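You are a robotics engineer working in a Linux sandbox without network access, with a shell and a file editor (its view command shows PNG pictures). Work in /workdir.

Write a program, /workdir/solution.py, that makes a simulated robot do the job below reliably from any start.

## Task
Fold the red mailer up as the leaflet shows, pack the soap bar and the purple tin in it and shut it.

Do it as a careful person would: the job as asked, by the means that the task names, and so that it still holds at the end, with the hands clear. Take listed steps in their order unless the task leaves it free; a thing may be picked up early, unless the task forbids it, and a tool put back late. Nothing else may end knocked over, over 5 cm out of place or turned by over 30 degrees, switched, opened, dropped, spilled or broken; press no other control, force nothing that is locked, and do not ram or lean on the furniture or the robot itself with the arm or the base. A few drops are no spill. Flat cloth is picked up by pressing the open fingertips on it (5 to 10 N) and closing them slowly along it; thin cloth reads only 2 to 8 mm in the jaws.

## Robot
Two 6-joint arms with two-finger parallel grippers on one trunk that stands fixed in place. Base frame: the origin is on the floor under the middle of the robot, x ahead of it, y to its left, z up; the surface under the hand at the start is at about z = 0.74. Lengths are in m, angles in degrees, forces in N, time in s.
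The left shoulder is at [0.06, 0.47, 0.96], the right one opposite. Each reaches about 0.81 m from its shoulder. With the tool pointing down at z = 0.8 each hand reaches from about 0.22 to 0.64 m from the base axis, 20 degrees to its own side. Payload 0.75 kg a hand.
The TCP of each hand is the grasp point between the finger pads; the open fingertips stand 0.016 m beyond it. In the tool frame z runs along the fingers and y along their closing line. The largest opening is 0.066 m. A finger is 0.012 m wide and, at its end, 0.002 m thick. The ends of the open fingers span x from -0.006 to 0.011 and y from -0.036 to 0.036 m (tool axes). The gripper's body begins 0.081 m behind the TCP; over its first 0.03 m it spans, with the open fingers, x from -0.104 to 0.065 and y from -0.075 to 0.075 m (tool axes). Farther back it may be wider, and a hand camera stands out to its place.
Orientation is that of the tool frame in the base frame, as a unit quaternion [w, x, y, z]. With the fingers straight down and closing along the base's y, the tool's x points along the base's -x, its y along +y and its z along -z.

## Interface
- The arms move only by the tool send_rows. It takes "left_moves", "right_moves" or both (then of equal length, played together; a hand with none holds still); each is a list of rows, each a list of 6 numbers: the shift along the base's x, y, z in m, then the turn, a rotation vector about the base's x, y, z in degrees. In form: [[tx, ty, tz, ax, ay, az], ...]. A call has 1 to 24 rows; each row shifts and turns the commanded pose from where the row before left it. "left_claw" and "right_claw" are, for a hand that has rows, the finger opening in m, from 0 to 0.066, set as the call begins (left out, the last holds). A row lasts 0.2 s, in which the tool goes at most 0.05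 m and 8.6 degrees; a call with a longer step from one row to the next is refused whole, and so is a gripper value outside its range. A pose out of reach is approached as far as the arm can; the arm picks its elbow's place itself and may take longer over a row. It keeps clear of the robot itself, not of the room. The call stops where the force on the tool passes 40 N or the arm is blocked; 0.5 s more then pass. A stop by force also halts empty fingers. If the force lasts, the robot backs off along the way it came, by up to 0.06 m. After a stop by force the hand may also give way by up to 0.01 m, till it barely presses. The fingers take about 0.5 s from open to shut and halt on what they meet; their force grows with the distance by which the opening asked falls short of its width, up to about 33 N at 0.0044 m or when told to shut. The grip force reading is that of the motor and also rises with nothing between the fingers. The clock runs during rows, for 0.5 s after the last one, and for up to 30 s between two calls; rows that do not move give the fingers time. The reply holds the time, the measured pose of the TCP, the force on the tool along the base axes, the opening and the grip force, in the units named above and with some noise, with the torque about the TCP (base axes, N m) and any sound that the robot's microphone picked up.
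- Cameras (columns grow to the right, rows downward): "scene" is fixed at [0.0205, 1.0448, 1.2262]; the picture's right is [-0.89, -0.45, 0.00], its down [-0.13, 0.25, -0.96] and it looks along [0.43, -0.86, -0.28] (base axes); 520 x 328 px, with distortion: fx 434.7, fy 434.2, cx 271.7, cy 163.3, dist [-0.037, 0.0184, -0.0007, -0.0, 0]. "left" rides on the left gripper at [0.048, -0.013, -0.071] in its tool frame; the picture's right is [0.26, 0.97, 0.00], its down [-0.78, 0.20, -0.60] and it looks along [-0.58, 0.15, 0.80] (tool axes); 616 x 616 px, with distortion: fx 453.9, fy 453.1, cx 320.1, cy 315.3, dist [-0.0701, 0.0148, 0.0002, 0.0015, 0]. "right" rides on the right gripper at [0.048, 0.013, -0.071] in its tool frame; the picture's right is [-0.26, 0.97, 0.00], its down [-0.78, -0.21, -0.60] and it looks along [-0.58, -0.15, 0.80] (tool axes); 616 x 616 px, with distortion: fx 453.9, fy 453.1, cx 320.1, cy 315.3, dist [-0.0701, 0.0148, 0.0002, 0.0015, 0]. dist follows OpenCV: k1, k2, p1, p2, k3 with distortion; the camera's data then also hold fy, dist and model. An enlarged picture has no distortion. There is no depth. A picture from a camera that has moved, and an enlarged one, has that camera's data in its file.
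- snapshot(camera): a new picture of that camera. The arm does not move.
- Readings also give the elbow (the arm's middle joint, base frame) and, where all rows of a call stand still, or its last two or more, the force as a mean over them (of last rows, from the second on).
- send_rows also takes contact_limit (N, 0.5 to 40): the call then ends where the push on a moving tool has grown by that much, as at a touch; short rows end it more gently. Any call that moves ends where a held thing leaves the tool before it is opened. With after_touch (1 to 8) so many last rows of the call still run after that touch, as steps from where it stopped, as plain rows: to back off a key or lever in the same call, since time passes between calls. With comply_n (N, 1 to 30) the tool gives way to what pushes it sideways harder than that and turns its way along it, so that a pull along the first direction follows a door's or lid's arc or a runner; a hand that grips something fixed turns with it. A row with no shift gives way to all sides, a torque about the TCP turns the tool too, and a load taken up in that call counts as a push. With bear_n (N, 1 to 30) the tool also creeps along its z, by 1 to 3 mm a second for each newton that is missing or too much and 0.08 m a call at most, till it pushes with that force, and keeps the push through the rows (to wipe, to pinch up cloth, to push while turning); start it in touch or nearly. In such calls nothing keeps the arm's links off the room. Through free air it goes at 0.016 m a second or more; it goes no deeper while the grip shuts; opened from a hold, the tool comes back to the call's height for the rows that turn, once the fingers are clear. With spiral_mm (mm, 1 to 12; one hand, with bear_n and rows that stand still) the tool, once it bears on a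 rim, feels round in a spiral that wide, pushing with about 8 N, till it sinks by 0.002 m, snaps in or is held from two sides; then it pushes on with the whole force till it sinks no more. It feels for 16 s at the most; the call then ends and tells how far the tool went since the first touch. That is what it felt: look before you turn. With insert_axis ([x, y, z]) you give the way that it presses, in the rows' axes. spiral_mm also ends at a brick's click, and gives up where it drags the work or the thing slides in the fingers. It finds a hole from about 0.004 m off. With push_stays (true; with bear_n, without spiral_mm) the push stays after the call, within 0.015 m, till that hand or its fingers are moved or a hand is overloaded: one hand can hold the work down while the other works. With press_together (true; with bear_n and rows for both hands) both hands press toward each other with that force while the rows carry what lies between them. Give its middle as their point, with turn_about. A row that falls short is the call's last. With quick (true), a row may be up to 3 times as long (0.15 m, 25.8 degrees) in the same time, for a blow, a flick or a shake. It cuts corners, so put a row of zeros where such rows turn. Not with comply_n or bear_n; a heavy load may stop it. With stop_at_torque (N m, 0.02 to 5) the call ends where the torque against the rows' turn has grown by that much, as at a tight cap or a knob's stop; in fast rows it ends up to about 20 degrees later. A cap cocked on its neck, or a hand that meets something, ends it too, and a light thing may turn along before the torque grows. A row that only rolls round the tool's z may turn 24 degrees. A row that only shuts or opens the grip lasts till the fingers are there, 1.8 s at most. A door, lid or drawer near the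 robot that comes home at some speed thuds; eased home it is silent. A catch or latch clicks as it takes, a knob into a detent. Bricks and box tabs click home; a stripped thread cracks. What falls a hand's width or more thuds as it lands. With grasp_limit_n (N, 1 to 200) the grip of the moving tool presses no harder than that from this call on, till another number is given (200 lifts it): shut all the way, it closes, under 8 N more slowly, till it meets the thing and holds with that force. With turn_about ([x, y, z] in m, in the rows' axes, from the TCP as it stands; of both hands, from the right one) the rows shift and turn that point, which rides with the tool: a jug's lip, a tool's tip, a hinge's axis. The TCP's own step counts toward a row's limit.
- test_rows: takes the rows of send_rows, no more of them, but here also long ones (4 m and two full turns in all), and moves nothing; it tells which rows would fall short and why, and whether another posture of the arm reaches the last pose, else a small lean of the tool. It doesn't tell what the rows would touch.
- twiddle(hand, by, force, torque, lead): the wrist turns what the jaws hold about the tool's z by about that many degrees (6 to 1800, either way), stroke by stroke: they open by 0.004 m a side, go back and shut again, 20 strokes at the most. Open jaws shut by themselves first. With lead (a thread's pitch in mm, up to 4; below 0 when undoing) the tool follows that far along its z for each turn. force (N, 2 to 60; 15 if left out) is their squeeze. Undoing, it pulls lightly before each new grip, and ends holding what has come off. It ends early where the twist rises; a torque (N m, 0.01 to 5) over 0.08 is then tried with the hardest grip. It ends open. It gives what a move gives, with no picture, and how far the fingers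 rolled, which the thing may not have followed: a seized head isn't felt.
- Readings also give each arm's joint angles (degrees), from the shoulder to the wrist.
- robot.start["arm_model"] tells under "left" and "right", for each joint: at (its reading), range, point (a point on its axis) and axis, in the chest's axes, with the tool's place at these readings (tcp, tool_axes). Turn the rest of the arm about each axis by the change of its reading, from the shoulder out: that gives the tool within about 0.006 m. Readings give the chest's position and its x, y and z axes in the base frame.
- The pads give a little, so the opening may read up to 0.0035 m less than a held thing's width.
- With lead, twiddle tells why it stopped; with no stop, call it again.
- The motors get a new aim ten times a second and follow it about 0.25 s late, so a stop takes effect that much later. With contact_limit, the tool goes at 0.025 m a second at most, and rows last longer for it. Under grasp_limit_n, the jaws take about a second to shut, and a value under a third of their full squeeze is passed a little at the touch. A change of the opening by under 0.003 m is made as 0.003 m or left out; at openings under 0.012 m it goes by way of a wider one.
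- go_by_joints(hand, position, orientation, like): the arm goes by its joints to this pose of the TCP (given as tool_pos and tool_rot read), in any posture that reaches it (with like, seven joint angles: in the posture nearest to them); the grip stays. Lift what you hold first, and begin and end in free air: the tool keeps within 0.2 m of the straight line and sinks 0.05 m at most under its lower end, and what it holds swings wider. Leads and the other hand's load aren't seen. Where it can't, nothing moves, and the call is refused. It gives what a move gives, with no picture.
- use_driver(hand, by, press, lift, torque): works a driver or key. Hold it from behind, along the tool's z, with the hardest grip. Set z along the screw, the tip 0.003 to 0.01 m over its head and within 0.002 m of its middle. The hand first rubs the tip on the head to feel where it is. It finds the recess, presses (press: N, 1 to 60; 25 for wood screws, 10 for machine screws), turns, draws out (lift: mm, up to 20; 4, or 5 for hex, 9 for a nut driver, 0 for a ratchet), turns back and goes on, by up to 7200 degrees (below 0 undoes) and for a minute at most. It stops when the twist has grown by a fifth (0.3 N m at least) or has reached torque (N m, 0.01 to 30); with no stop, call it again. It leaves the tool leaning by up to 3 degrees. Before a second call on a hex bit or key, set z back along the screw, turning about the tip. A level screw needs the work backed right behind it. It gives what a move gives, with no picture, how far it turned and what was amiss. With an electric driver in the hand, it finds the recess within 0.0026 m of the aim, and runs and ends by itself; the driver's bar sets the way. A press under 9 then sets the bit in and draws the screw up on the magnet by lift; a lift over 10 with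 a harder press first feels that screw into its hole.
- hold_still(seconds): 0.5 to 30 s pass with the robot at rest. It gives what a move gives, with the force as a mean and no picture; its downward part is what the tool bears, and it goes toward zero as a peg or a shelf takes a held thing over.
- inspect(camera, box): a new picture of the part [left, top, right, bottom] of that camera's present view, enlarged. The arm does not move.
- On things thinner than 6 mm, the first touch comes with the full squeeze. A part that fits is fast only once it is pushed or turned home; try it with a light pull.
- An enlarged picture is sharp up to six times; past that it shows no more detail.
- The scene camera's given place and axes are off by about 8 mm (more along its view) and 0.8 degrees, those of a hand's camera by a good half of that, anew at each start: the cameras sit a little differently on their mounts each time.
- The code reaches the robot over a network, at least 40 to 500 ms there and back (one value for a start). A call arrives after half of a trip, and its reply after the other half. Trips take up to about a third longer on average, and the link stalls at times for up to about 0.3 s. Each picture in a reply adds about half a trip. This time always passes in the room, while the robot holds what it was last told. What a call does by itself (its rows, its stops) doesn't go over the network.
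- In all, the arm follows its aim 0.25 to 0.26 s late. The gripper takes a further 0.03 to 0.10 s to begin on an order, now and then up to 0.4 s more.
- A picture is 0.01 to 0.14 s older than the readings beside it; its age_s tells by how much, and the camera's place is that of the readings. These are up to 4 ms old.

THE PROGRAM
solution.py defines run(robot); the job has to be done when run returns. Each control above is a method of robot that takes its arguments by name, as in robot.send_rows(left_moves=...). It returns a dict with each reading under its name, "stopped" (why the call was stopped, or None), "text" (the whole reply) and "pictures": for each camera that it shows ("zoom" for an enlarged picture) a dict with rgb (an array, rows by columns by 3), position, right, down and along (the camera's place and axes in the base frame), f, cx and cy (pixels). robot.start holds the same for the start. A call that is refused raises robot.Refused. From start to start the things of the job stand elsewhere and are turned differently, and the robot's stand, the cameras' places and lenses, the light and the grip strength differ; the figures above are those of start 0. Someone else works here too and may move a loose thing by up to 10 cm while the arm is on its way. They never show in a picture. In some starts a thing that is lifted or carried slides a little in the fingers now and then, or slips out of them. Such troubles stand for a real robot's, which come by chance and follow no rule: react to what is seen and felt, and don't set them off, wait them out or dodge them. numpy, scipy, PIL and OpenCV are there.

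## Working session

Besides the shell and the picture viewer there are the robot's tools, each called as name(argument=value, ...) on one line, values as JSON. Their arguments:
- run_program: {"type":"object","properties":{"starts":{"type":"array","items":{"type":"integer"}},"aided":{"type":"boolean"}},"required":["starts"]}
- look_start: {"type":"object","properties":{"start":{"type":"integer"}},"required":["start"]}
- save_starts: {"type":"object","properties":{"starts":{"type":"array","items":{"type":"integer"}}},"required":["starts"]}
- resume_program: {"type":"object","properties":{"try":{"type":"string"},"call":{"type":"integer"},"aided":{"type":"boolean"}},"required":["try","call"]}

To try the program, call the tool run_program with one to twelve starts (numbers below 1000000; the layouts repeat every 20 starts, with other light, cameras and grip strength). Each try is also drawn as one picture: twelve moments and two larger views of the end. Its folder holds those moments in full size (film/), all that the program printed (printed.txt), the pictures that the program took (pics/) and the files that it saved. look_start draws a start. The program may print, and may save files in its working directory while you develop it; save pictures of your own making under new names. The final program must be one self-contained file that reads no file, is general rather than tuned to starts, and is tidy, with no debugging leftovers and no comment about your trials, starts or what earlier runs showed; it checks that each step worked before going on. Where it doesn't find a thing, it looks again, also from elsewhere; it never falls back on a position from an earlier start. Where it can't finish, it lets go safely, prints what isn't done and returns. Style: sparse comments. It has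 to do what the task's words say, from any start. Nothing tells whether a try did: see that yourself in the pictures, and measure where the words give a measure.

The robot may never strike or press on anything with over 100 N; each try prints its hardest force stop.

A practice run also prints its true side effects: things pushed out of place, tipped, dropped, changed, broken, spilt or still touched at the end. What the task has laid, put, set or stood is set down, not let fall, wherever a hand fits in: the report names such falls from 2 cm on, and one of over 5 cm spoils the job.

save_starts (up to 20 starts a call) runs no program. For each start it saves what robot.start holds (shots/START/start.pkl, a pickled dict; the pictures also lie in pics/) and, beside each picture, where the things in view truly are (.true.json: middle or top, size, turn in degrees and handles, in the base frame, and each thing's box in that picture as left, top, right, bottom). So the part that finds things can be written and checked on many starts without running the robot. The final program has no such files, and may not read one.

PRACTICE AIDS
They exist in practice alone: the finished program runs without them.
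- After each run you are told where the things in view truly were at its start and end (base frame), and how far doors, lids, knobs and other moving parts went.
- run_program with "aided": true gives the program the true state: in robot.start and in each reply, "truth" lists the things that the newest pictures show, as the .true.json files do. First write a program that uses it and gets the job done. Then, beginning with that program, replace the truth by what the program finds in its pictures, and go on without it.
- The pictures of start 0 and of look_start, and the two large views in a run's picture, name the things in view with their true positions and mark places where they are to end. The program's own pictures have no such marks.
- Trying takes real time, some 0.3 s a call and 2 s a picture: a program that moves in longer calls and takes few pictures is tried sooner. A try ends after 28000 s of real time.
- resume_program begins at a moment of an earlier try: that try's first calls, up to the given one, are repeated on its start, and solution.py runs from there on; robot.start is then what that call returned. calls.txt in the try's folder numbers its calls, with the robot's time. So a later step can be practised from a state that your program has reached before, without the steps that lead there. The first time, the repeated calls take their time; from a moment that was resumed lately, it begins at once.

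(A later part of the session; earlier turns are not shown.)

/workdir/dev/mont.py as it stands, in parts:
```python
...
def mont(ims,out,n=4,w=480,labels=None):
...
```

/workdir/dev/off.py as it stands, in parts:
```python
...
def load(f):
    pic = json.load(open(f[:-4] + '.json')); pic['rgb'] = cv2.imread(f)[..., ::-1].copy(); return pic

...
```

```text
truly, parts that move: red mailer right wall top turns from 90 (shut) to 0 (open) degrees: 0 at the start, -0.1 to 98.3 on the way, 82.8 at the end; red mailer right inner wall turns from 90 (shut) to 0 (open) degrees: 0 at the start, 0 to 99.7 on the way, 96.4 at the end; red mailer right outer wall turns from 90 (shut) to 0 (open) degrees: -0 at the start, -0.1 to 90.6 on the way, 89.5 at the end; red mailer right front ear turns from 90 (shut) to 0 (open) degrees: -0 at the start, -22.5 to 158.3 on the way, 89.5 at the end; red mailer right back ear turns from 90 (shut) to 0 (open) degrees: 0 at the start, -32.4 to 155.7 on the way, 89.5 at the end; red mailer front wall turns from 90 (shut) to 0 (open) degrees: 0 at the start, 0 to 144.3 on the way, 89.2 at the end; red mailer left front ear turns from 90 (shut) to 0 (open) degrees: -0 at the start, -22.5 to 164.5 on the way, 89.5 at the end; red mailer back wall turns from 90 (shut) to 0 (open) degrees: -0 at the start, -0 to 149.4 on the way, 91.2 at the end

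start 138: the program ran to its end; ended at 1740 s after 890 calls; force stops 0; side effects: none; picture: runs/066_start138/film.png
truly, at the start (base frame, m): red mailer middle [0.416, 0.046, 0.741], turned 145.0 degrees; soap bar middle [0.582, 0.265, 0.749], turned -155.0 degrees; red mailer inside top [0.413, 0.043, 0.743], turned 145.0 degrees; purple tin middle [0.538, -0.18, 0.749], turned -173.0 degrees; red mailer right front ear middle [0.372, 0.174, 0.741], turned to -0.0 degrees (shut 90.0, open 0.0); red mailer tuck flap middle [0.281, -0.149, 0.741], turned to -0.0 degrees (shut 90.0, open 0.0); red mailer lid middle [0.324, -0.087, 0.741], turned to -0.0 degrees (shut 90.0, open 0.0); red mailer left lid wing middle [0.403, -0.142, 0.741], turned to 0.0 degrees (shut 90.0, open 0.0); red mailer right wall top middle [0.295, 0.13, 0.741], turned to 0.0 degrees (shut 90.0, open 0.0); red mailer right outer wall middle [0.32, 0.112, 0.741], turned to -0.0 degrees (shut 90.0, open 0.0); red mailer right inner wall middle [0.27, 0.147, 0.741], turned to 0.0 degrees (shut 90.0, open 0.0); red mailer front wall middle [0.462, 0.113, 0.741], turned to 0.0 degrees (shut 90.0, open 0.0); red mailer back wall middle [0.369, -0.021, 0.741], turned to -0.0 degrees (shut 90.0, open 0.0); red mailer right lid wing middle [0.244, -0.032, 0.741], turned to 0.0 degrees (shut 90.0, open 0.0); red mailer left back ear middle [0.459, -0.081, 0.741], turned to 0.0 degrees (shut 90.0, open 0.0); red mailer right back ear middle [0.281, 0.042, 0.741], turned to 0.0 degrees (shut 90.0, open 0.0)
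truly, at the end (base frame, m): red mailer middle [0.37, 0.038, 0.741], turned -108.0 degrees; red mailer left wall top middle [0.397, 0.119, 0.797], turned to 80.8 degrees (shut 90.0, open 0.0); orange salt slab middle [0.33, -0.334, 0.753], turned -94.0 degrees; pink salt slab middle [0.42, -0.336, 0.753], turned -94.0 degrees; red mailer left outer wall middle [0.398, 0.122, 0.769], turned to 89.6 degrees (shut 90.0, open 0.0); red mailer left lid wing middle [0.395, 0.111, 0.774], turned to 91.5 degrees (shut 90.0, open 0.0); red mailer left inner wall middle [0.396, 0.115, 0.771], turned to 98.4 degrees (shut 90.0, open 0.0); red mailer right wall top middle [0.343, -0.043, 0.797], turned to 81.0 degrees (shut 90.0, open 0.0); red mailer lid middle [0.37, 0.038, 0.794], turned to 91.2 degrees (shut 90.0, open 0.0); red mailer front wall middle [0.318, 0.055, 0.769], turned to 89.1 degrees (shut 90.0, open 0.0); red mailer tuck flap middle [0.321, 0.054, 0.768], turned to 88.3 degrees (shut 90.0, open 0.0); red salt slab middle [0.515, -0.336, 0.753], turned -86.0 degrees; red mailer right outer wall middle [0.342, -0.046, 0.769], turned to 89.6 degrees (shut 90.0, open 0.0); salt peak middle [0.32, -0.454, 0.768], turned -90.0 degrees; red mailer right inner wall middle [0.344, -0.039, 0.771], turned to 98.1 degrees (shut 90.0, open 0.0); red mailer right lid wing middle [0.346, -0.034, 0.774], turned to 91.8 degrees (shut 90.0, open 0.0)
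truly, parts that move: red mailer right front ear turns from 90 (shut) to 0 (open) degrees: -0 at the start, -26.7 to 160.4 on the way, 89.5 at the end; red mailer tuck flap turns from 90 (shut) to 0 (open) degrees: -0 at the start, -0.1 to 135.1 on the way, 88.3 at the end; red mailer lid turns from 90 (shut) to 0 (open) degrees: -0 at the start, -5.7 to 91.3 on the way, 91.2 at the end; red mailer left lid wing turns from 90 (shut) to 0 (open) degrees: 0 at the start, -0.3 to 154.3 on the way, 91.5 at the end; red mailer right wall top turns from 90 (shut) to 0 (open) degrees: 0 at the start, -0.1 to 98.7 on the way, 81 at the end; red mailer right outer wall turns from 90 (shut) to 0 (open) degrees: -0 at the start, -0 to 90.8 on the way, 89.6 at the end; red mailer right inner wall turns from 90 (shut) to 0 (open) degrees: 0 at the start, 0 to 107.5 on the way, 98.1 at the end; red mailer front wall turns from 90 (shut) to 0 (open) degrees: 0 at the start, 0 to 145.8 on the way, 89.1 at the end

start 134: the program ran to its end; ended at 1358 s after 711 calls; force stops 0; side effects: none; picture: runs/066_start134/film.png
truly, at the start (base frame, m): red mailer middle [0.342, 0.035, 0.741], turned -70.0 degrees; soap bar middle [0.499, 0.251, 0.749], turned -148.0 degrees; red mailer inside top [0.346, 0.036, 0.743], turned -70.0 degrees; purple tin middle [0.513, -0.149, 0.749], turned 166.0 degrees; red mailer right inner wall middle [0.404, -0.131, 0.741], turned to 0.0 degrees (shut 90.0, open 0.0); red mailer right wall top middle [0.394, -0.103, 0.741], turned to 0.0 degrees (shut 90.0, open 0.0); red mailer right outer wall middle [0.383, -0.074, 0.741], turned to -0.0 degrees (shut 90.0, open 0.0); red mailer right front ear middle [0.305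, -0.095, 0.741], turned to -0.0 degrees (shut 90.0, open 0.0); red mailer right back ear middle [0.455, -0.039, 0.741], turned to 0.0 degrees (shut 90.0, open 0.0); red mailer left back ear middle [0.38, 0.164, 0.741], turned to 0.0 degrees (shut 90.0, open 0.0); red mailer left wall top middle [0.291, 0.172, 0.741], turned to 0.0 degrees (shut 90.0, open 0.0); red mailer left outer wall middle [0.302, 0.143, 0.741], turned to -0.0 degrees (shut 90.0, open 0.0); red mailer left inner wall middle [0.28, 0.201, 0.741], turned to 0.0 degrees (shut 90.0, open 0.0); red mailer front wall middle [0.266, 0.006, 0.741], turned to 0.0 degrees (shut 90.0, open 0.0); red mailer left lid wing middle [0.46, 0.182, 0.741], turned to -0.0 degrees (shut 90.0, open 0.0); red mailer right lid wing middle [0.528, 0.0, 0.741], turned to 0.0 degrees (shut 90.0, open 0.0)
truly, at the end (base frame, m): red mailer middle [0.363, -0.005, 0.741], turned -102.0 degrees; red mailer right wall top middle [0.345, -0.088, 0.797], turned to 81.8 degrees (shut 90.0, open 0.0); orange salt slab middle [0.33, -0.384, 0.753], turned -94.0 degrees; red mailer right outer wall middle [0.345, -0.092, 0.769], turned to 89.5 degrees (shut 90.0, open 0.0); red mailer left wall top middle [0.38, 0.079, 0.797], turned to 81.0 degrees (shut 90.0, open 0.0); red mailer right inner wall middle [0.346, -0.085, 0.77], turned to 97.4 degrees (shut 90.0, open 0.0); red mailer right lid wing middle [0.348, -0.079, 0.774], turned to 92.6 degrees (shut 90.0, open 0.0); pink salt slab middle [0.42, -0.386, 0.753], turned -94.0 degrees; red mailer left outer wall middle [0.381, 0.082, 0.769], turned to 89.6 degrees (shut 90.0, open 0.0); red mailer left inner wall middle [0.38, 0.075, 0.771], turned to 98.2 degrees (shut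 90.0, open 0.0); red mailer left lid wing middle [0.379, 0.07, 0.774], turned to 90.9 degrees (shut 90.0, open 0.0); red mailer lid middle [0.363, -0.005, 0.794], turned to 91.4 degrees (shut 90.0, open 0.0); red salt slab middle [0.515, -0.386, 0.753], turned -86.0 degrees; red mailer back wall middle [0.415, -0.016, 0.769], turned to 91.1 degrees (shut 90.0, open 0.0); red mailer front wall middle [0.31, 0.006, 0.769], turned to 89.4 degrees (shut 90.0, open 0.0); red mailer tuck flap middle [0.313, 0.006, 0.768], turned to 88.1 degrees (shut 90.0, open 0.0)
truly, parts that move: red mailer right inner wall turns from 90 (shut) to 0 (open) degrees: 0 at the start, 0 to 101.6 on the way, 97.4 at the end; red mailer right wall top turns from 90 (shut) to 0 (open) degrees: 0 at the start, -0.1 to 98.4 on the way, 81.8 at the end; red mailer right outer wall turns from 90 (shut) to 0 (open) degrees: -0 at the start, -1 to 90.6 on the way, 89.5 at the end; red mailer right front ear turns from 90 (shut) to 0 (open) degrees: -0 at the start, -15 to 158.9 on the way, 89.5 at the end; red mailer right back ear turns from 90 (shut) to 0 (open) degrees: 0 at the start, -27.8 to 153.2 on the way, 89.5 at the end; red mailer left back ear turns from 90 (shut) to 0 (open) degrees: 0 at the start, -27.8 to 150.5 on the way, 89.5 at the end; red mailer left wall top turns from 90 (shut) to 0 (open) degrees: 0 at the start, -0.1 to 97.6 on the way, 81 at the end; red mailer left outer wall turns from 90 (shut) to 0 (open) degrees: -0 at the start, -0.1 to 90.9 on the way, 89.6 at the end

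start 137: the program ran to its end; ended at 1419 s after 820 calls; force stops 0; side effects: none; picture: runs/066_start137/film.png
truly, at the start (base frame, m): red mailer middle [0.328, -0.151, 0.741], turned -86.0 degrees; soap bar middle [0.391, 0.175, 0.749], turned 20.0 degrees; red mailer inside top [0.332, -0.151, 0.743], turned -86.0 degrees; purple tin middle [0.538, -0.287, 0.749], turned -130.0 degrees; red mailer left wall top middle [0.318, -0.004, 0.741], turned to 0.0 degrees (shut 90.0, open 0.0); red mailer left inner wall middle [0.316, 0.026, 0.741], turned to 0.0 degrees (shut 90.0, open 0.0); red mailer left outer wall middle [0.32, -0.035, 0.741], turned to -0.0 degrees (shut 90.0, open 0.0); red mailer left back ear middle [0.401, -0.037, 0.741], turned to 0.0 degrees (shut 90.0, open 0.0); red mailer right back ear middle [0.416, -0.254, 0.741], turned to 0.0 degrees (shut 90.0, open 0.0); red mailer left front ear middle [0.241, -0.048, 0.741], turned to -0.0 degrees (shut 90.0, open 0.0); red mailer right wall top middle [0.339, -0.297, 0.741], turned to 0.0 degrees (shut 90.0, open 0.0); red mailer left lid wing middle [0.483, -0.043, 0.741], turned to 0.0 degrees (shut 90.0, open 0.0); red mailer right inner wall middle [0.341, -0.328, 0.741], turned to 0.0 degrees (shut 90.0, open 0.0); red mailer right lid wing middle [0.497, -0.236, 0.741], turned to 0.0 degrees (shut 90.0, open 0.0); red mailer right outer wall middle [0.336, -0.267, 0.741], turned to -0.0 degrees (shut 90.0, open 0.0); red mailer back wall middle [0.41, -0.145, 0.741], turned to -0.0 degrees (shut 90.0, open 0.0)
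truly, at the end (base frame, m): red mailer middle [0.362, -0.017, 0.741], turned -102.0 degrees; red mailer right wall top middle [0.344, -0.1, 0.797], turned to 80.5 degrees (shut 90.0, open 0.0); red mailer right outer wall middle [0.343, -0.104, 0.769], turned to 89.6 degrees (shut 90.0, open 0.0); red mailer right inner wall middle [0.344, -0.097, 0.771], turned to 98.6 degrees (shut 90.0, open 0.0); red mailer right lid wing middle [0.346, -0.092, 0.774], turned to 92.0 degrees (shut 90.0, open 0.0); red mailer left wall top middle [0.38, 0.066, 0.797], turned to 80.8 degrees (shut 90.0, open 0.0); red mailer left outer wall middle [0.381, 0.069, 0.769], turned to 89.6 degrees (shut 90.0, open 0.0); red mailer left inner wall middle [0.38, 0.062, 0.771], turned to 98.4 degrees (shut 90.0, open 0.0); red mailer left lid wing middle [0.379, 0.058, 0.774], turned to 90.8 degrees (shut 90.0, open 0.0); red mailer lid middle [0.362, -0.017, 0.794], turned to 91.4 degrees (shut 90.0, open 0.0); red mailer back wall middle [0.414, -0.029, 0.769], turned to 91.1 degrees (shut 90.0, open 0.0); red mailer tuck flap middle [0.312, -0.006, 0.768], turned to 88.1 degrees (shut 90.0, open 0.0); red mailer front wall middle [0.309, -0.006, 0.769], turned to 89.3 degrees (shut 90.0, open 0.0); pink salt slab middle [0.37, -0.536, 0.753], turned -94.0 degrees; orange salt slab middle [0.28, -0.534, 0.753], turned -94.0 degrees; red salt slab middle [0.465, -0.536, 0.753], turned -86.0 degrees
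truly, parts that move: red mailer left wall top turns from 90 (shut) to 0 (open) degrees: 0 at the start, -0.1 to 96.5 on the way, 80.8 at the end; red mailer left inner wall turns from 90 (shut) to 0 (open) degrees: 0 at the start, 0 to 110.3 on the way, 98.4 at the end; red mailer left outer wall turns from 90 (shut) to 0 (open) degrees: -0 at the start, -0.1 to 91.2 on the way, 89.6 at the end; red mailer left back ear turns from 90 (shut) to 0 (open) degrees: 0 at the start, -27.8 to 153.6 on the way, 89.5 at the end; red mailer right back ear turns from 90 (shut) to 0 (open) degrees: 0 at the start, -27.8 to 153.4 on the way, 89.5 at the end; red mailer left front ear turns from 90 (shut) to 0 (open) degrees: -0 at the start, -18.7 to 159.2 on the way, 89.5 at the end; red mailer right wall top turns from 90 (shut) to 0 (open) degrees: 0 at the start, -0.2 to 98 on the way, 80.5 at the end; red mailer left lid wing turns from 90 (shut) to 0 (open) degrees: 0 at the start, -1.2 to 155 on the way, 90.8 at the end

start 120: the program ran to its end; ended at 1415 s after 776 calls; force stops 0; side effects: none; picture: runs/066_start120/film.png
truly, at the start (base frame, m): red mailer middle [0.385, -0.067, 0.741], turned -121.0 degrees; soap bar middle [0.564, 0.173, 0.749], turned 92.0 degrees; red mailer inside top [0.388, -0.069, 0.743], turned -121.0 degrees; purple tin middle [0.601, -0.363, 0.749], turned 20.0 degrees; red mailer right lid wing middle [0.473, -0.235, 0.741], turned to 0.0 degrees (shut 90.0, open 0.0); red salt slab middle [0.515, -0.486, 0.753], turned -86.0 degrees; pink salt slab middle [0.42, -0.486, 0.753], turned -94.0 degrees; red mailer left front ear middle [0.373, 0.067, 0.741], turned to -0.0 degrees (shut 90.0, open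 0.0); red mailer right back ear middle [0.397, -0.202, 0.741], turned to 0.0 degrees (shut 90.0, open 0.0); white salt slab middle [0.605, -0.488, 0.753], turned -86.0 degrees; red mailer tuck flap middle [0.588, -0.191, 0.741], turned to -0.0 degrees (shut 90.0, open 0.0); red mailer front wall middle [0.316, -0.025, 0.741], turned to 0.0 degrees (shut 90.0, open 0.0); red mailer left outer wall middle [0.446, 0.032, 0.741], turned to -0.0 degrees (shut 90.0, open 0.0); red mailer lid middle [0.523, -0.152, 0.741], turned to -0.0 degrees (shut 90.0, open 0.0); red mailer left wall top middle [0.462, 0.058, 0.741], turned to 0.0 degrees (shut 90.0, open 0.0); orange salt slab middle [0.33, -0.484, 0.753], turned -94.0 degrees
truly, at the end (base frame, m): red mailer middle [0.362, -0.012, 0.741], turned -106.0 degrees; red mailer right wall top middle [0.339, -0.094, 0.797], turned to 81.3 degrees (shut 90.0, open 0.0); red mailer right outer wall middle [0.338, -0.097, 0.769], turned to 89.6 degrees (shut 90.0, open 0.0); red mailer right inner wall middle [0.34, -0.09, 0.771], turned to 97.9 degrees (shut 90.0, open 0.0); red mailer right lid wing middle [0.342, -0.085, 0.774], turned to 93.0 degrees (shut 90.0, open 0.0); red mailer left wall top middle [0.384, 0.07, 0.797], turned to 81.4 degrees (shut 90.0, open 0.0); red mailer left outer wall middle [0.385, 0.073, 0.769], turned to 89.6 degrees (shut 90.0, open 0.0); red mailer left inner wall middle [0.383, 0.066, 0.771], turned to 97.8 degrees (shut 90.0, open 0.0); red mailer left lid wing middle [0.383, 0.062, 0.774], turned to 88.9 degrees (shut 90.0, open 0.0); red mailer lid middle [0.362, -0.012, 0.794], turned to 91.5 degrees (shut 90.0, open 0.0); red mailer back wall middle [0.413, -0.026, 0.769],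 turned to 91.1 degrees (shut 90.0, open 0.0); orange salt slab middle [0.33, -0.484, 0.753], turned -94.0 degrees; red mailer front wall middle [0.309, 0.003, 0.769], turned to 89.4 degrees (shut 90.0, open 0.0); red mailer tuck flap middle [0.312, 0.002, 0.768], turned to 88.1 degrees (shut 90.0, open 0.0); pink salt slab middle [0.42, -0.486, 0.753], turned -94.0 degrees; red salt slab middle [0.515, -0.486, 0.753], turned -86.0 degrees
truly, parts that move: red mailer right lid wing turns from 90 (shut) to 0 (open) degrees: 0 at the start, -22.9 to 156 on the way, 93 at the end; red mailer left front ear turns from 90 (shut) to 0 (open) degrees: -0 at the start, -25.1 to 161.1 on the way, 89.5 at the end; red mailer right back ear turns from 90 (shut) to 0 (open) degrees: 0 at the start, -36.7 to 155.8 on the way, 89.5 at the end; red mailer tuck flap turns from 90 (shut) to 0 (open) degrees: -0 at the start, -0 to 132.4 on the way, 88.1 at the end; red mailer front wall turns from 90 (shut) to 0 (open) degrees: 0 at the start, 0 to 145.3 on the way, 89.4 at the end; red mailer left outer wall turns from 90 (shut) to 0 (open) degrees: -0 at the start, -0.2 to 90.6 on the way, 89.6 at the end; red mailer lid turns from 90 (shut) to 0 (open) degrees: -0 at the start, -5.1 to 91.5 on the way, 91.5 at the end; red mailer left wall top turns from 90 (shut) to 0 (open) degrees: 0 at the start, -0.1 to 98 on the way, 81.4 at the end

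start 122: the program ran to its end; ended at 1364 s after 762 calls; force stops 0; side effects: none; picture: runs/066_start122/film.png
truly, at the start (base frame, m): red mailer middle [0.362, -0.052, 0.741], turned -157.0 degrees; soap bar middle [0.376, 0.127, 0.749], turned -100.0 degrees; red mailer inside top [0.364, -0.056, 0.743], turned -157.0 degrees; purple tin middle [0.483, -0.405, 0.749], turned -154.0 degrees; red mailer front wall middle [0.331, 0.022, 0.741], turned to 0.0 degrees (shut 90.0, open 0.0); red mailer left front ear middle [0.431, 0.064, 0.741], turned to -0.0 degrees (shut 90.0, open 0.0); red mailer right lid wing middle [0.336, -0.24, 0.741], turned to 0.0 degrees (shut 90.0, open 0.0); red mailer right back ear middle [0.294, -0.169, 0.741], turned to 0.0 degrees (shut 90.0, open 0.0); red mailer left outer wall middle [0.469, -0.007, 0.741], turned to -0.0 degrees (shut 90.0, open 0.0); red mailer lid middle [0.425, -0.201, 0.741], turned to -0.0 degrees (shut 90.0, open 0.0); red mailer right front ear middle [0.231, -0.021, 0.741], turned to -0.0 degrees (shut 90.0, open 0.0); red mailer back wall middle [0.394, -0.128, 0.741], turned to -0.0 degrees (shut 90.0, open 0.0); red mailer left wall top middle [0.497, 0.005, 0.741], turned to 0.0 degrees (shut 90.0, open 0.0); red mailer tuck flap middle [0.455, -0.271, 0.741], turned to -0.0 degrees (shut 90.0, open 0.0); red mailer left inner wall middle [0.525, 0.017, 0.741], turned to 0.0 degrees (shut 90.0, open 0.0); red mailer right outer wall middle [0.255, -0.098, 0.741], turned to -0.0 degrees (shut 90.0, open 0.0)
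truly, at the end (base frame, m): red mailer middle [0.367, -0.013, 0.741], turned -104.0 degrees; red mailer right wall top middle [0.346, -0.096, 0.797], turned to 80.9 degrees (shut 90.0, open 0.0); red mailer right outer wall middle [0.345, -0.099, 0.769], turned to 89.6 degrees (shut 90.0, open 0.0); red mailer left wall top middle [0.387, 0.069, 0.797], turned to 80.8 degrees (shut 90.0, open 0.0); red mailer right inner wall middle [0.347, -0.092, 0.771], turned to 98.3 degrees (shut 90.0, open 0.0); red mailer right lid wing middle [0.349, -0.087, 0.774], turned to 92.6 degrees (shut 90.0, open 0.0); red mailer left outer wall middle [0.388, 0.072, 0.769], turned to 89.6 degrees (shut 90.0, open 0.0); red mailer left inner wall middle [0.386, 0.066, 0.771], turned to 98.4 degrees (shut 90.0, open 0.0); red mailer left lid wing middle [0.386, 0.061, 0.774], turned to 89.8 degrees (shut 90.0, open 0.0); red mailer lid middle [0.367, -0.014, 0.794], turned to 91.4 degrees (shut 90.0, open 0.0); red mailer back wall middle [0.418, -0.026, 0.769], turned to 91.1 degrees (shut 90.0, open 0.0); red mailer front wall middle [0.314, 0.0, 0.769], turned to 89.3 degrees (shut 90.0, open 0.0); red mailer tuck flap middle [0.317, -0.001, 0.768], turned to 88.1 degrees (shut 90.0, open 0.0); pink salt slab middle [0.37, -0.536, 0.753], turned -94.0 degrees; orange salt slab middle [0.28, -0.534, 0.753], turned -94.0 degrees; red salt slab middle [0.465, -0.536, 0.753], turned -86.0 degrees
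truly, parts that move: red mailer front wall turns from 90 (shut) to 0 (open) degrees: 0 at the start, 0 to 144.8 on the way, 89.3 at the end; red mailer left front ear turns from 90 (shut) to 0 (open) degrees: -0 at the start, -23.9 to 162.5 on the way, 89.5 at the end; red mailer right lid wing turns from 90 (shut) to 0 (open) degrees: 0 at the start, -23.9 to 156.3 on the way, 92.6 at the end; red mailer right back ear turns from 90 (shut) to 0 (open) degrees: 0 at the start, -27.8 to 152.6 on the way, 89.5 at the end; red mailer left outer wall turns from 90 (shut) to 0 (open) degrees: -0 at the start, -0.1 to 90.7 on the way, 89.6 at the end; red mailer lid turns from 90 (shut) to 0 (open) degrees: -0 at the start, -5.5 to 91.4 on the way, 91.4 at the end; red mailer right front ear turns from 90 (shut) to 0 (open) degrees: -0 at the start, -23.9 to 159.7 on the way, 89.5 at the end; red mailer back wall turns from 90 (shut) to 0 (open) degrees: -0 at the start, -0 to 148.1 on the way, 91.1 at the end

start 123: the program ran to its end; ended at 1311 s after 757 calls; force stops 0; side effects: none; picture: runs/066_start123/film.png
truly, at the start (base frame, m): red mailer middle [0.376, 0.051, 0.741], turned -110.0 degrees; soap bar middle [0.585, 0.167, 0.749], turned 161.0 degrees; red mailer inside top [0.379, 0.05, 0.743], turned -110.0 degrees; purple tin middle [0.526, -0.19, 0.749], turned -16.0 degrees; red switch middle [0.485, -0.735, 0.773], turned to -12.0 degrees (shut -12.0, open 12.0); wooden lamp foot middle [0.485, -0.665, 0.767], turned -90.0 degrees; brass heat plate middle [0.32, -0.86, 0.744], turned -90.0 degrees; salt peak middle [0.32, -0.554, 0.768], turned -90.0 degrees; pink salt slab middle [0.42, -0.436, 0.753], turned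 -94.0 degrees; orange salt slab middle [0.33, -0.434, 0.753], turned -94.0 degrees; red salt slab middle [0.515, -0.436, 0.753], turned -86.0 degrees; leaflet middle [0.804, -0.615, 0.873], turned -90.0 degrees
truly, at the end (base frame, m): red mailer middle [0.356, -0.006, 0.741], turned -105.0 degrees; red mailer right wall top middle [0.334, -0.089, 0.797], turned to 80.4 degrees (shut 90.0, open 0.0); red mailer left wall top middle [0.378, 0.076, 0.797], turned to 80.6 degrees (shut 90.0, open 0.0); red mailer right outer wall middle [0.333, -0.092, 0.769], turned to 89.6 degrees (shut 90.0, open 0.0); red mailer right inner wall middle [0.335, -0.085, 0.771], turned to 98.7 degrees (shut 90.0, open 0.0); red mailer right lid wing middle [0.337, -0.08, 0.774], turned to 92.4 degrees (shut 90.0, open 0.0); red mailer left outer wall middle [0.379, 0.079, 0.769], turned to 89.6 degrees (shut 90.0, open 0.0); red mailer left inner wall middle [0.377, 0.072, 0.771], turned to 98.5 degrees (shut 90.0, open 0.0); red mailer left lid wing middle [0.377, 0.067, 0.774], turned to 90.7 degrees (shut 90.0, open 0.0); orange salt slab middle [0.33, -0.434, 0.753], turned -94.0 degrees; pink salt slab middle [0.42, -0.436, 0.753], turned -94.0 degrees; red mailer lid middle [0.357, -0.007, 0.794], turned to 91.4 degrees (shut 90.0, open 0.0); red mailer back wall middle [0.408, -0.02, 0.769], turned to 91.1 degrees (shut 90.0, open 0.0); red mailer front wall middle [0.304, 0.008, 0.769], turned to 89.3 degrees (shut 90.0, open 0.0); red mailer tuck flap middle [0.307, 0.007, 0.768], turned to 88.1 degrees (shut 90.0, open 0.0); red salt slab middle [0.515, -0.436, 0.753], turned -86.0 degrees
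truly, parts that move: red switch turns from -12 (shut) to 12 (open) degrees: -12 at the start, -12 to -12 on the way, -12 at the end; red mailer left front ear turns from 90 (shut) to 0 (open) degrees: -0 at the start, -27.9 to 167.2 on the way, 89.5 at the end; red mailer left inner wall turns from 90 (shut) to 0 (open) degrees: 0 at the start, 0 to 108.8 on the way, 98.5 at the end; red mailer left wall top turns from 90 (shut) to 0 (open) degrees: 0 at the start, -0.1 to 98.7 on the way, 80.6 at the end; red mailer left outer wall turns from 90 (shut) to 0 (open) degrees: -0 at the start, -0.1 to 90.8 on the way, 89.6 at the end; red mailer right inner wall turns from 90 (shut) to 0 (open) degrees: 0 at the start, 0 to 107.6 on the way, 98.7 at the end; red mailer right wall top turns from 90 (shut) to 0 (open) degrees: 0 at the start, 0 to 98.2 on the way, 80.4 at the end; red mailer front wall turns from 90 (shut) to 0 (open) degrees: 0 at the start, 0 to 146.5 on the way, 89.3 at the end
```

```bash
cd /workdir; cmp solution.py bak/final066.py && cmp solution.py runs/066_start101/solution.py && echo same; wc -c runs/066_*/printed.txt; python3 - <<'EOF'
import sys,glob,json,cv2,numpy as np
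sys.path.insert(0,'dev'); from mont import mont
ims=[];labs=[]
for n in (101,121,125,127,130,133,138,134,137,120,122,123):
    fs=sorted(glob.glob('runs/066_start%d/pics/*.png'%n),key=lambda f:int(f.split('/')[-1].split('_')[0]))
    over=[f for f in fs if 'scene' not in f and (lambda d:abs(d['position'][1])<0.12 and d['position'][2]>1.02 and d['along'][2]<-0.7)(json.load(open(f[:-4]+'.json')))]
    im=cv2.imread(over[-1]); ims.append(im); labs.append('%d %s'%(n,over[-1].split('/')[-1][:-4]))
mont(ims,'pics/a.png',6,300,labs)
EOF
```

```text
same
0 runs/066_start101/printed.txt
0 runs/066_start120/printed.txt
0 runs/066_start121/printed.txt
0 runs/066_start122/printed.txt
0 runs/066_start123/printed.txt
0 runs/066_start125/printed.txt
0 runs/066_start127/printed.txt
0 runs/066_start130/printed.txt
0 runs/066_start133/printed.txt
0 runs/066_start134/printed.txt
0 runs/066_start137/printed.txt
0 runs/066_start138/printed.txt
0 total
```

View /workdir/pics/a.png

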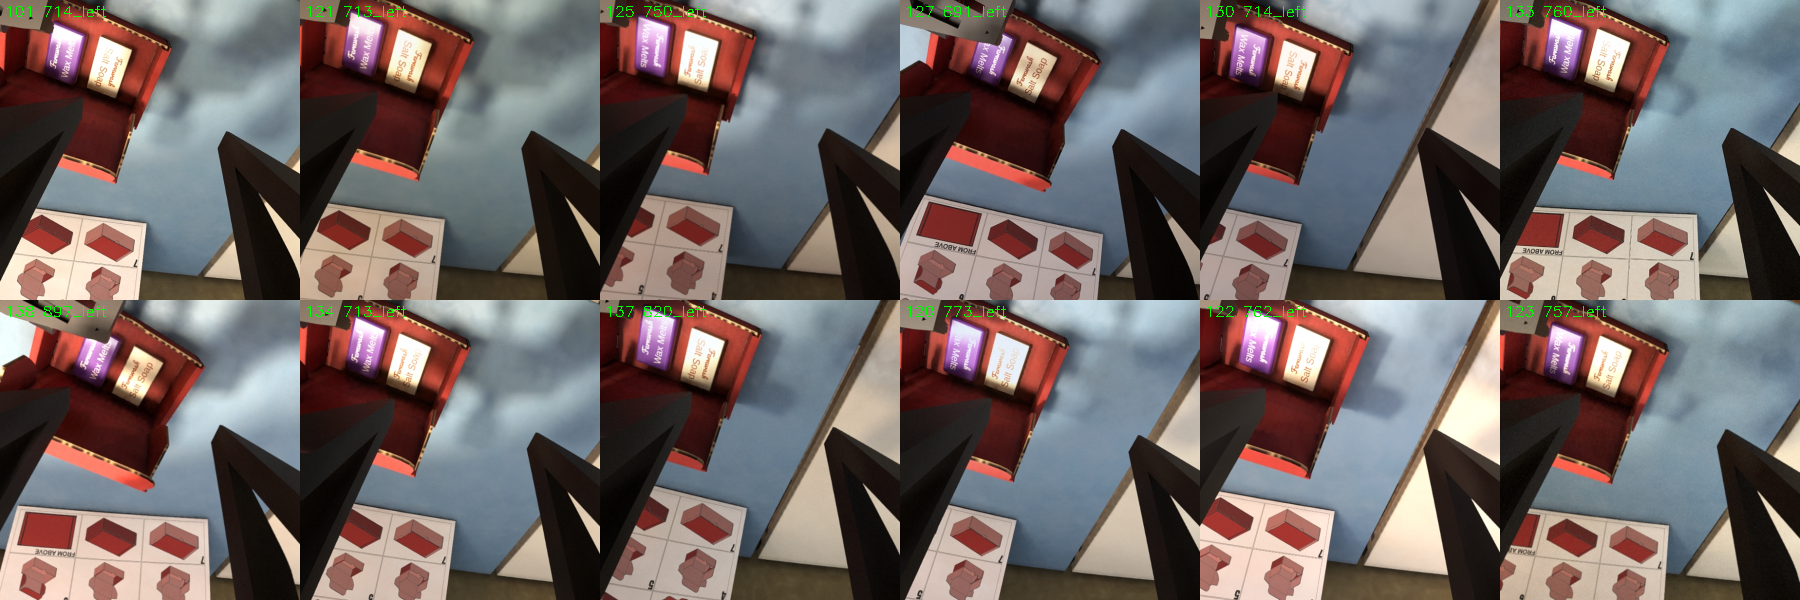

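```bash
cd /workdir && cmp solution.py bak/final066.py && echo identical && python3 -c "import ast;ast.parse(open('solution.py').read());print('parses')" && wc -l solution.py && grep -nE "open\(|np\.load|pickle|imwrite|imread|truth" solution.py | head
```

```text
identical
parses
2069 solution.py
```

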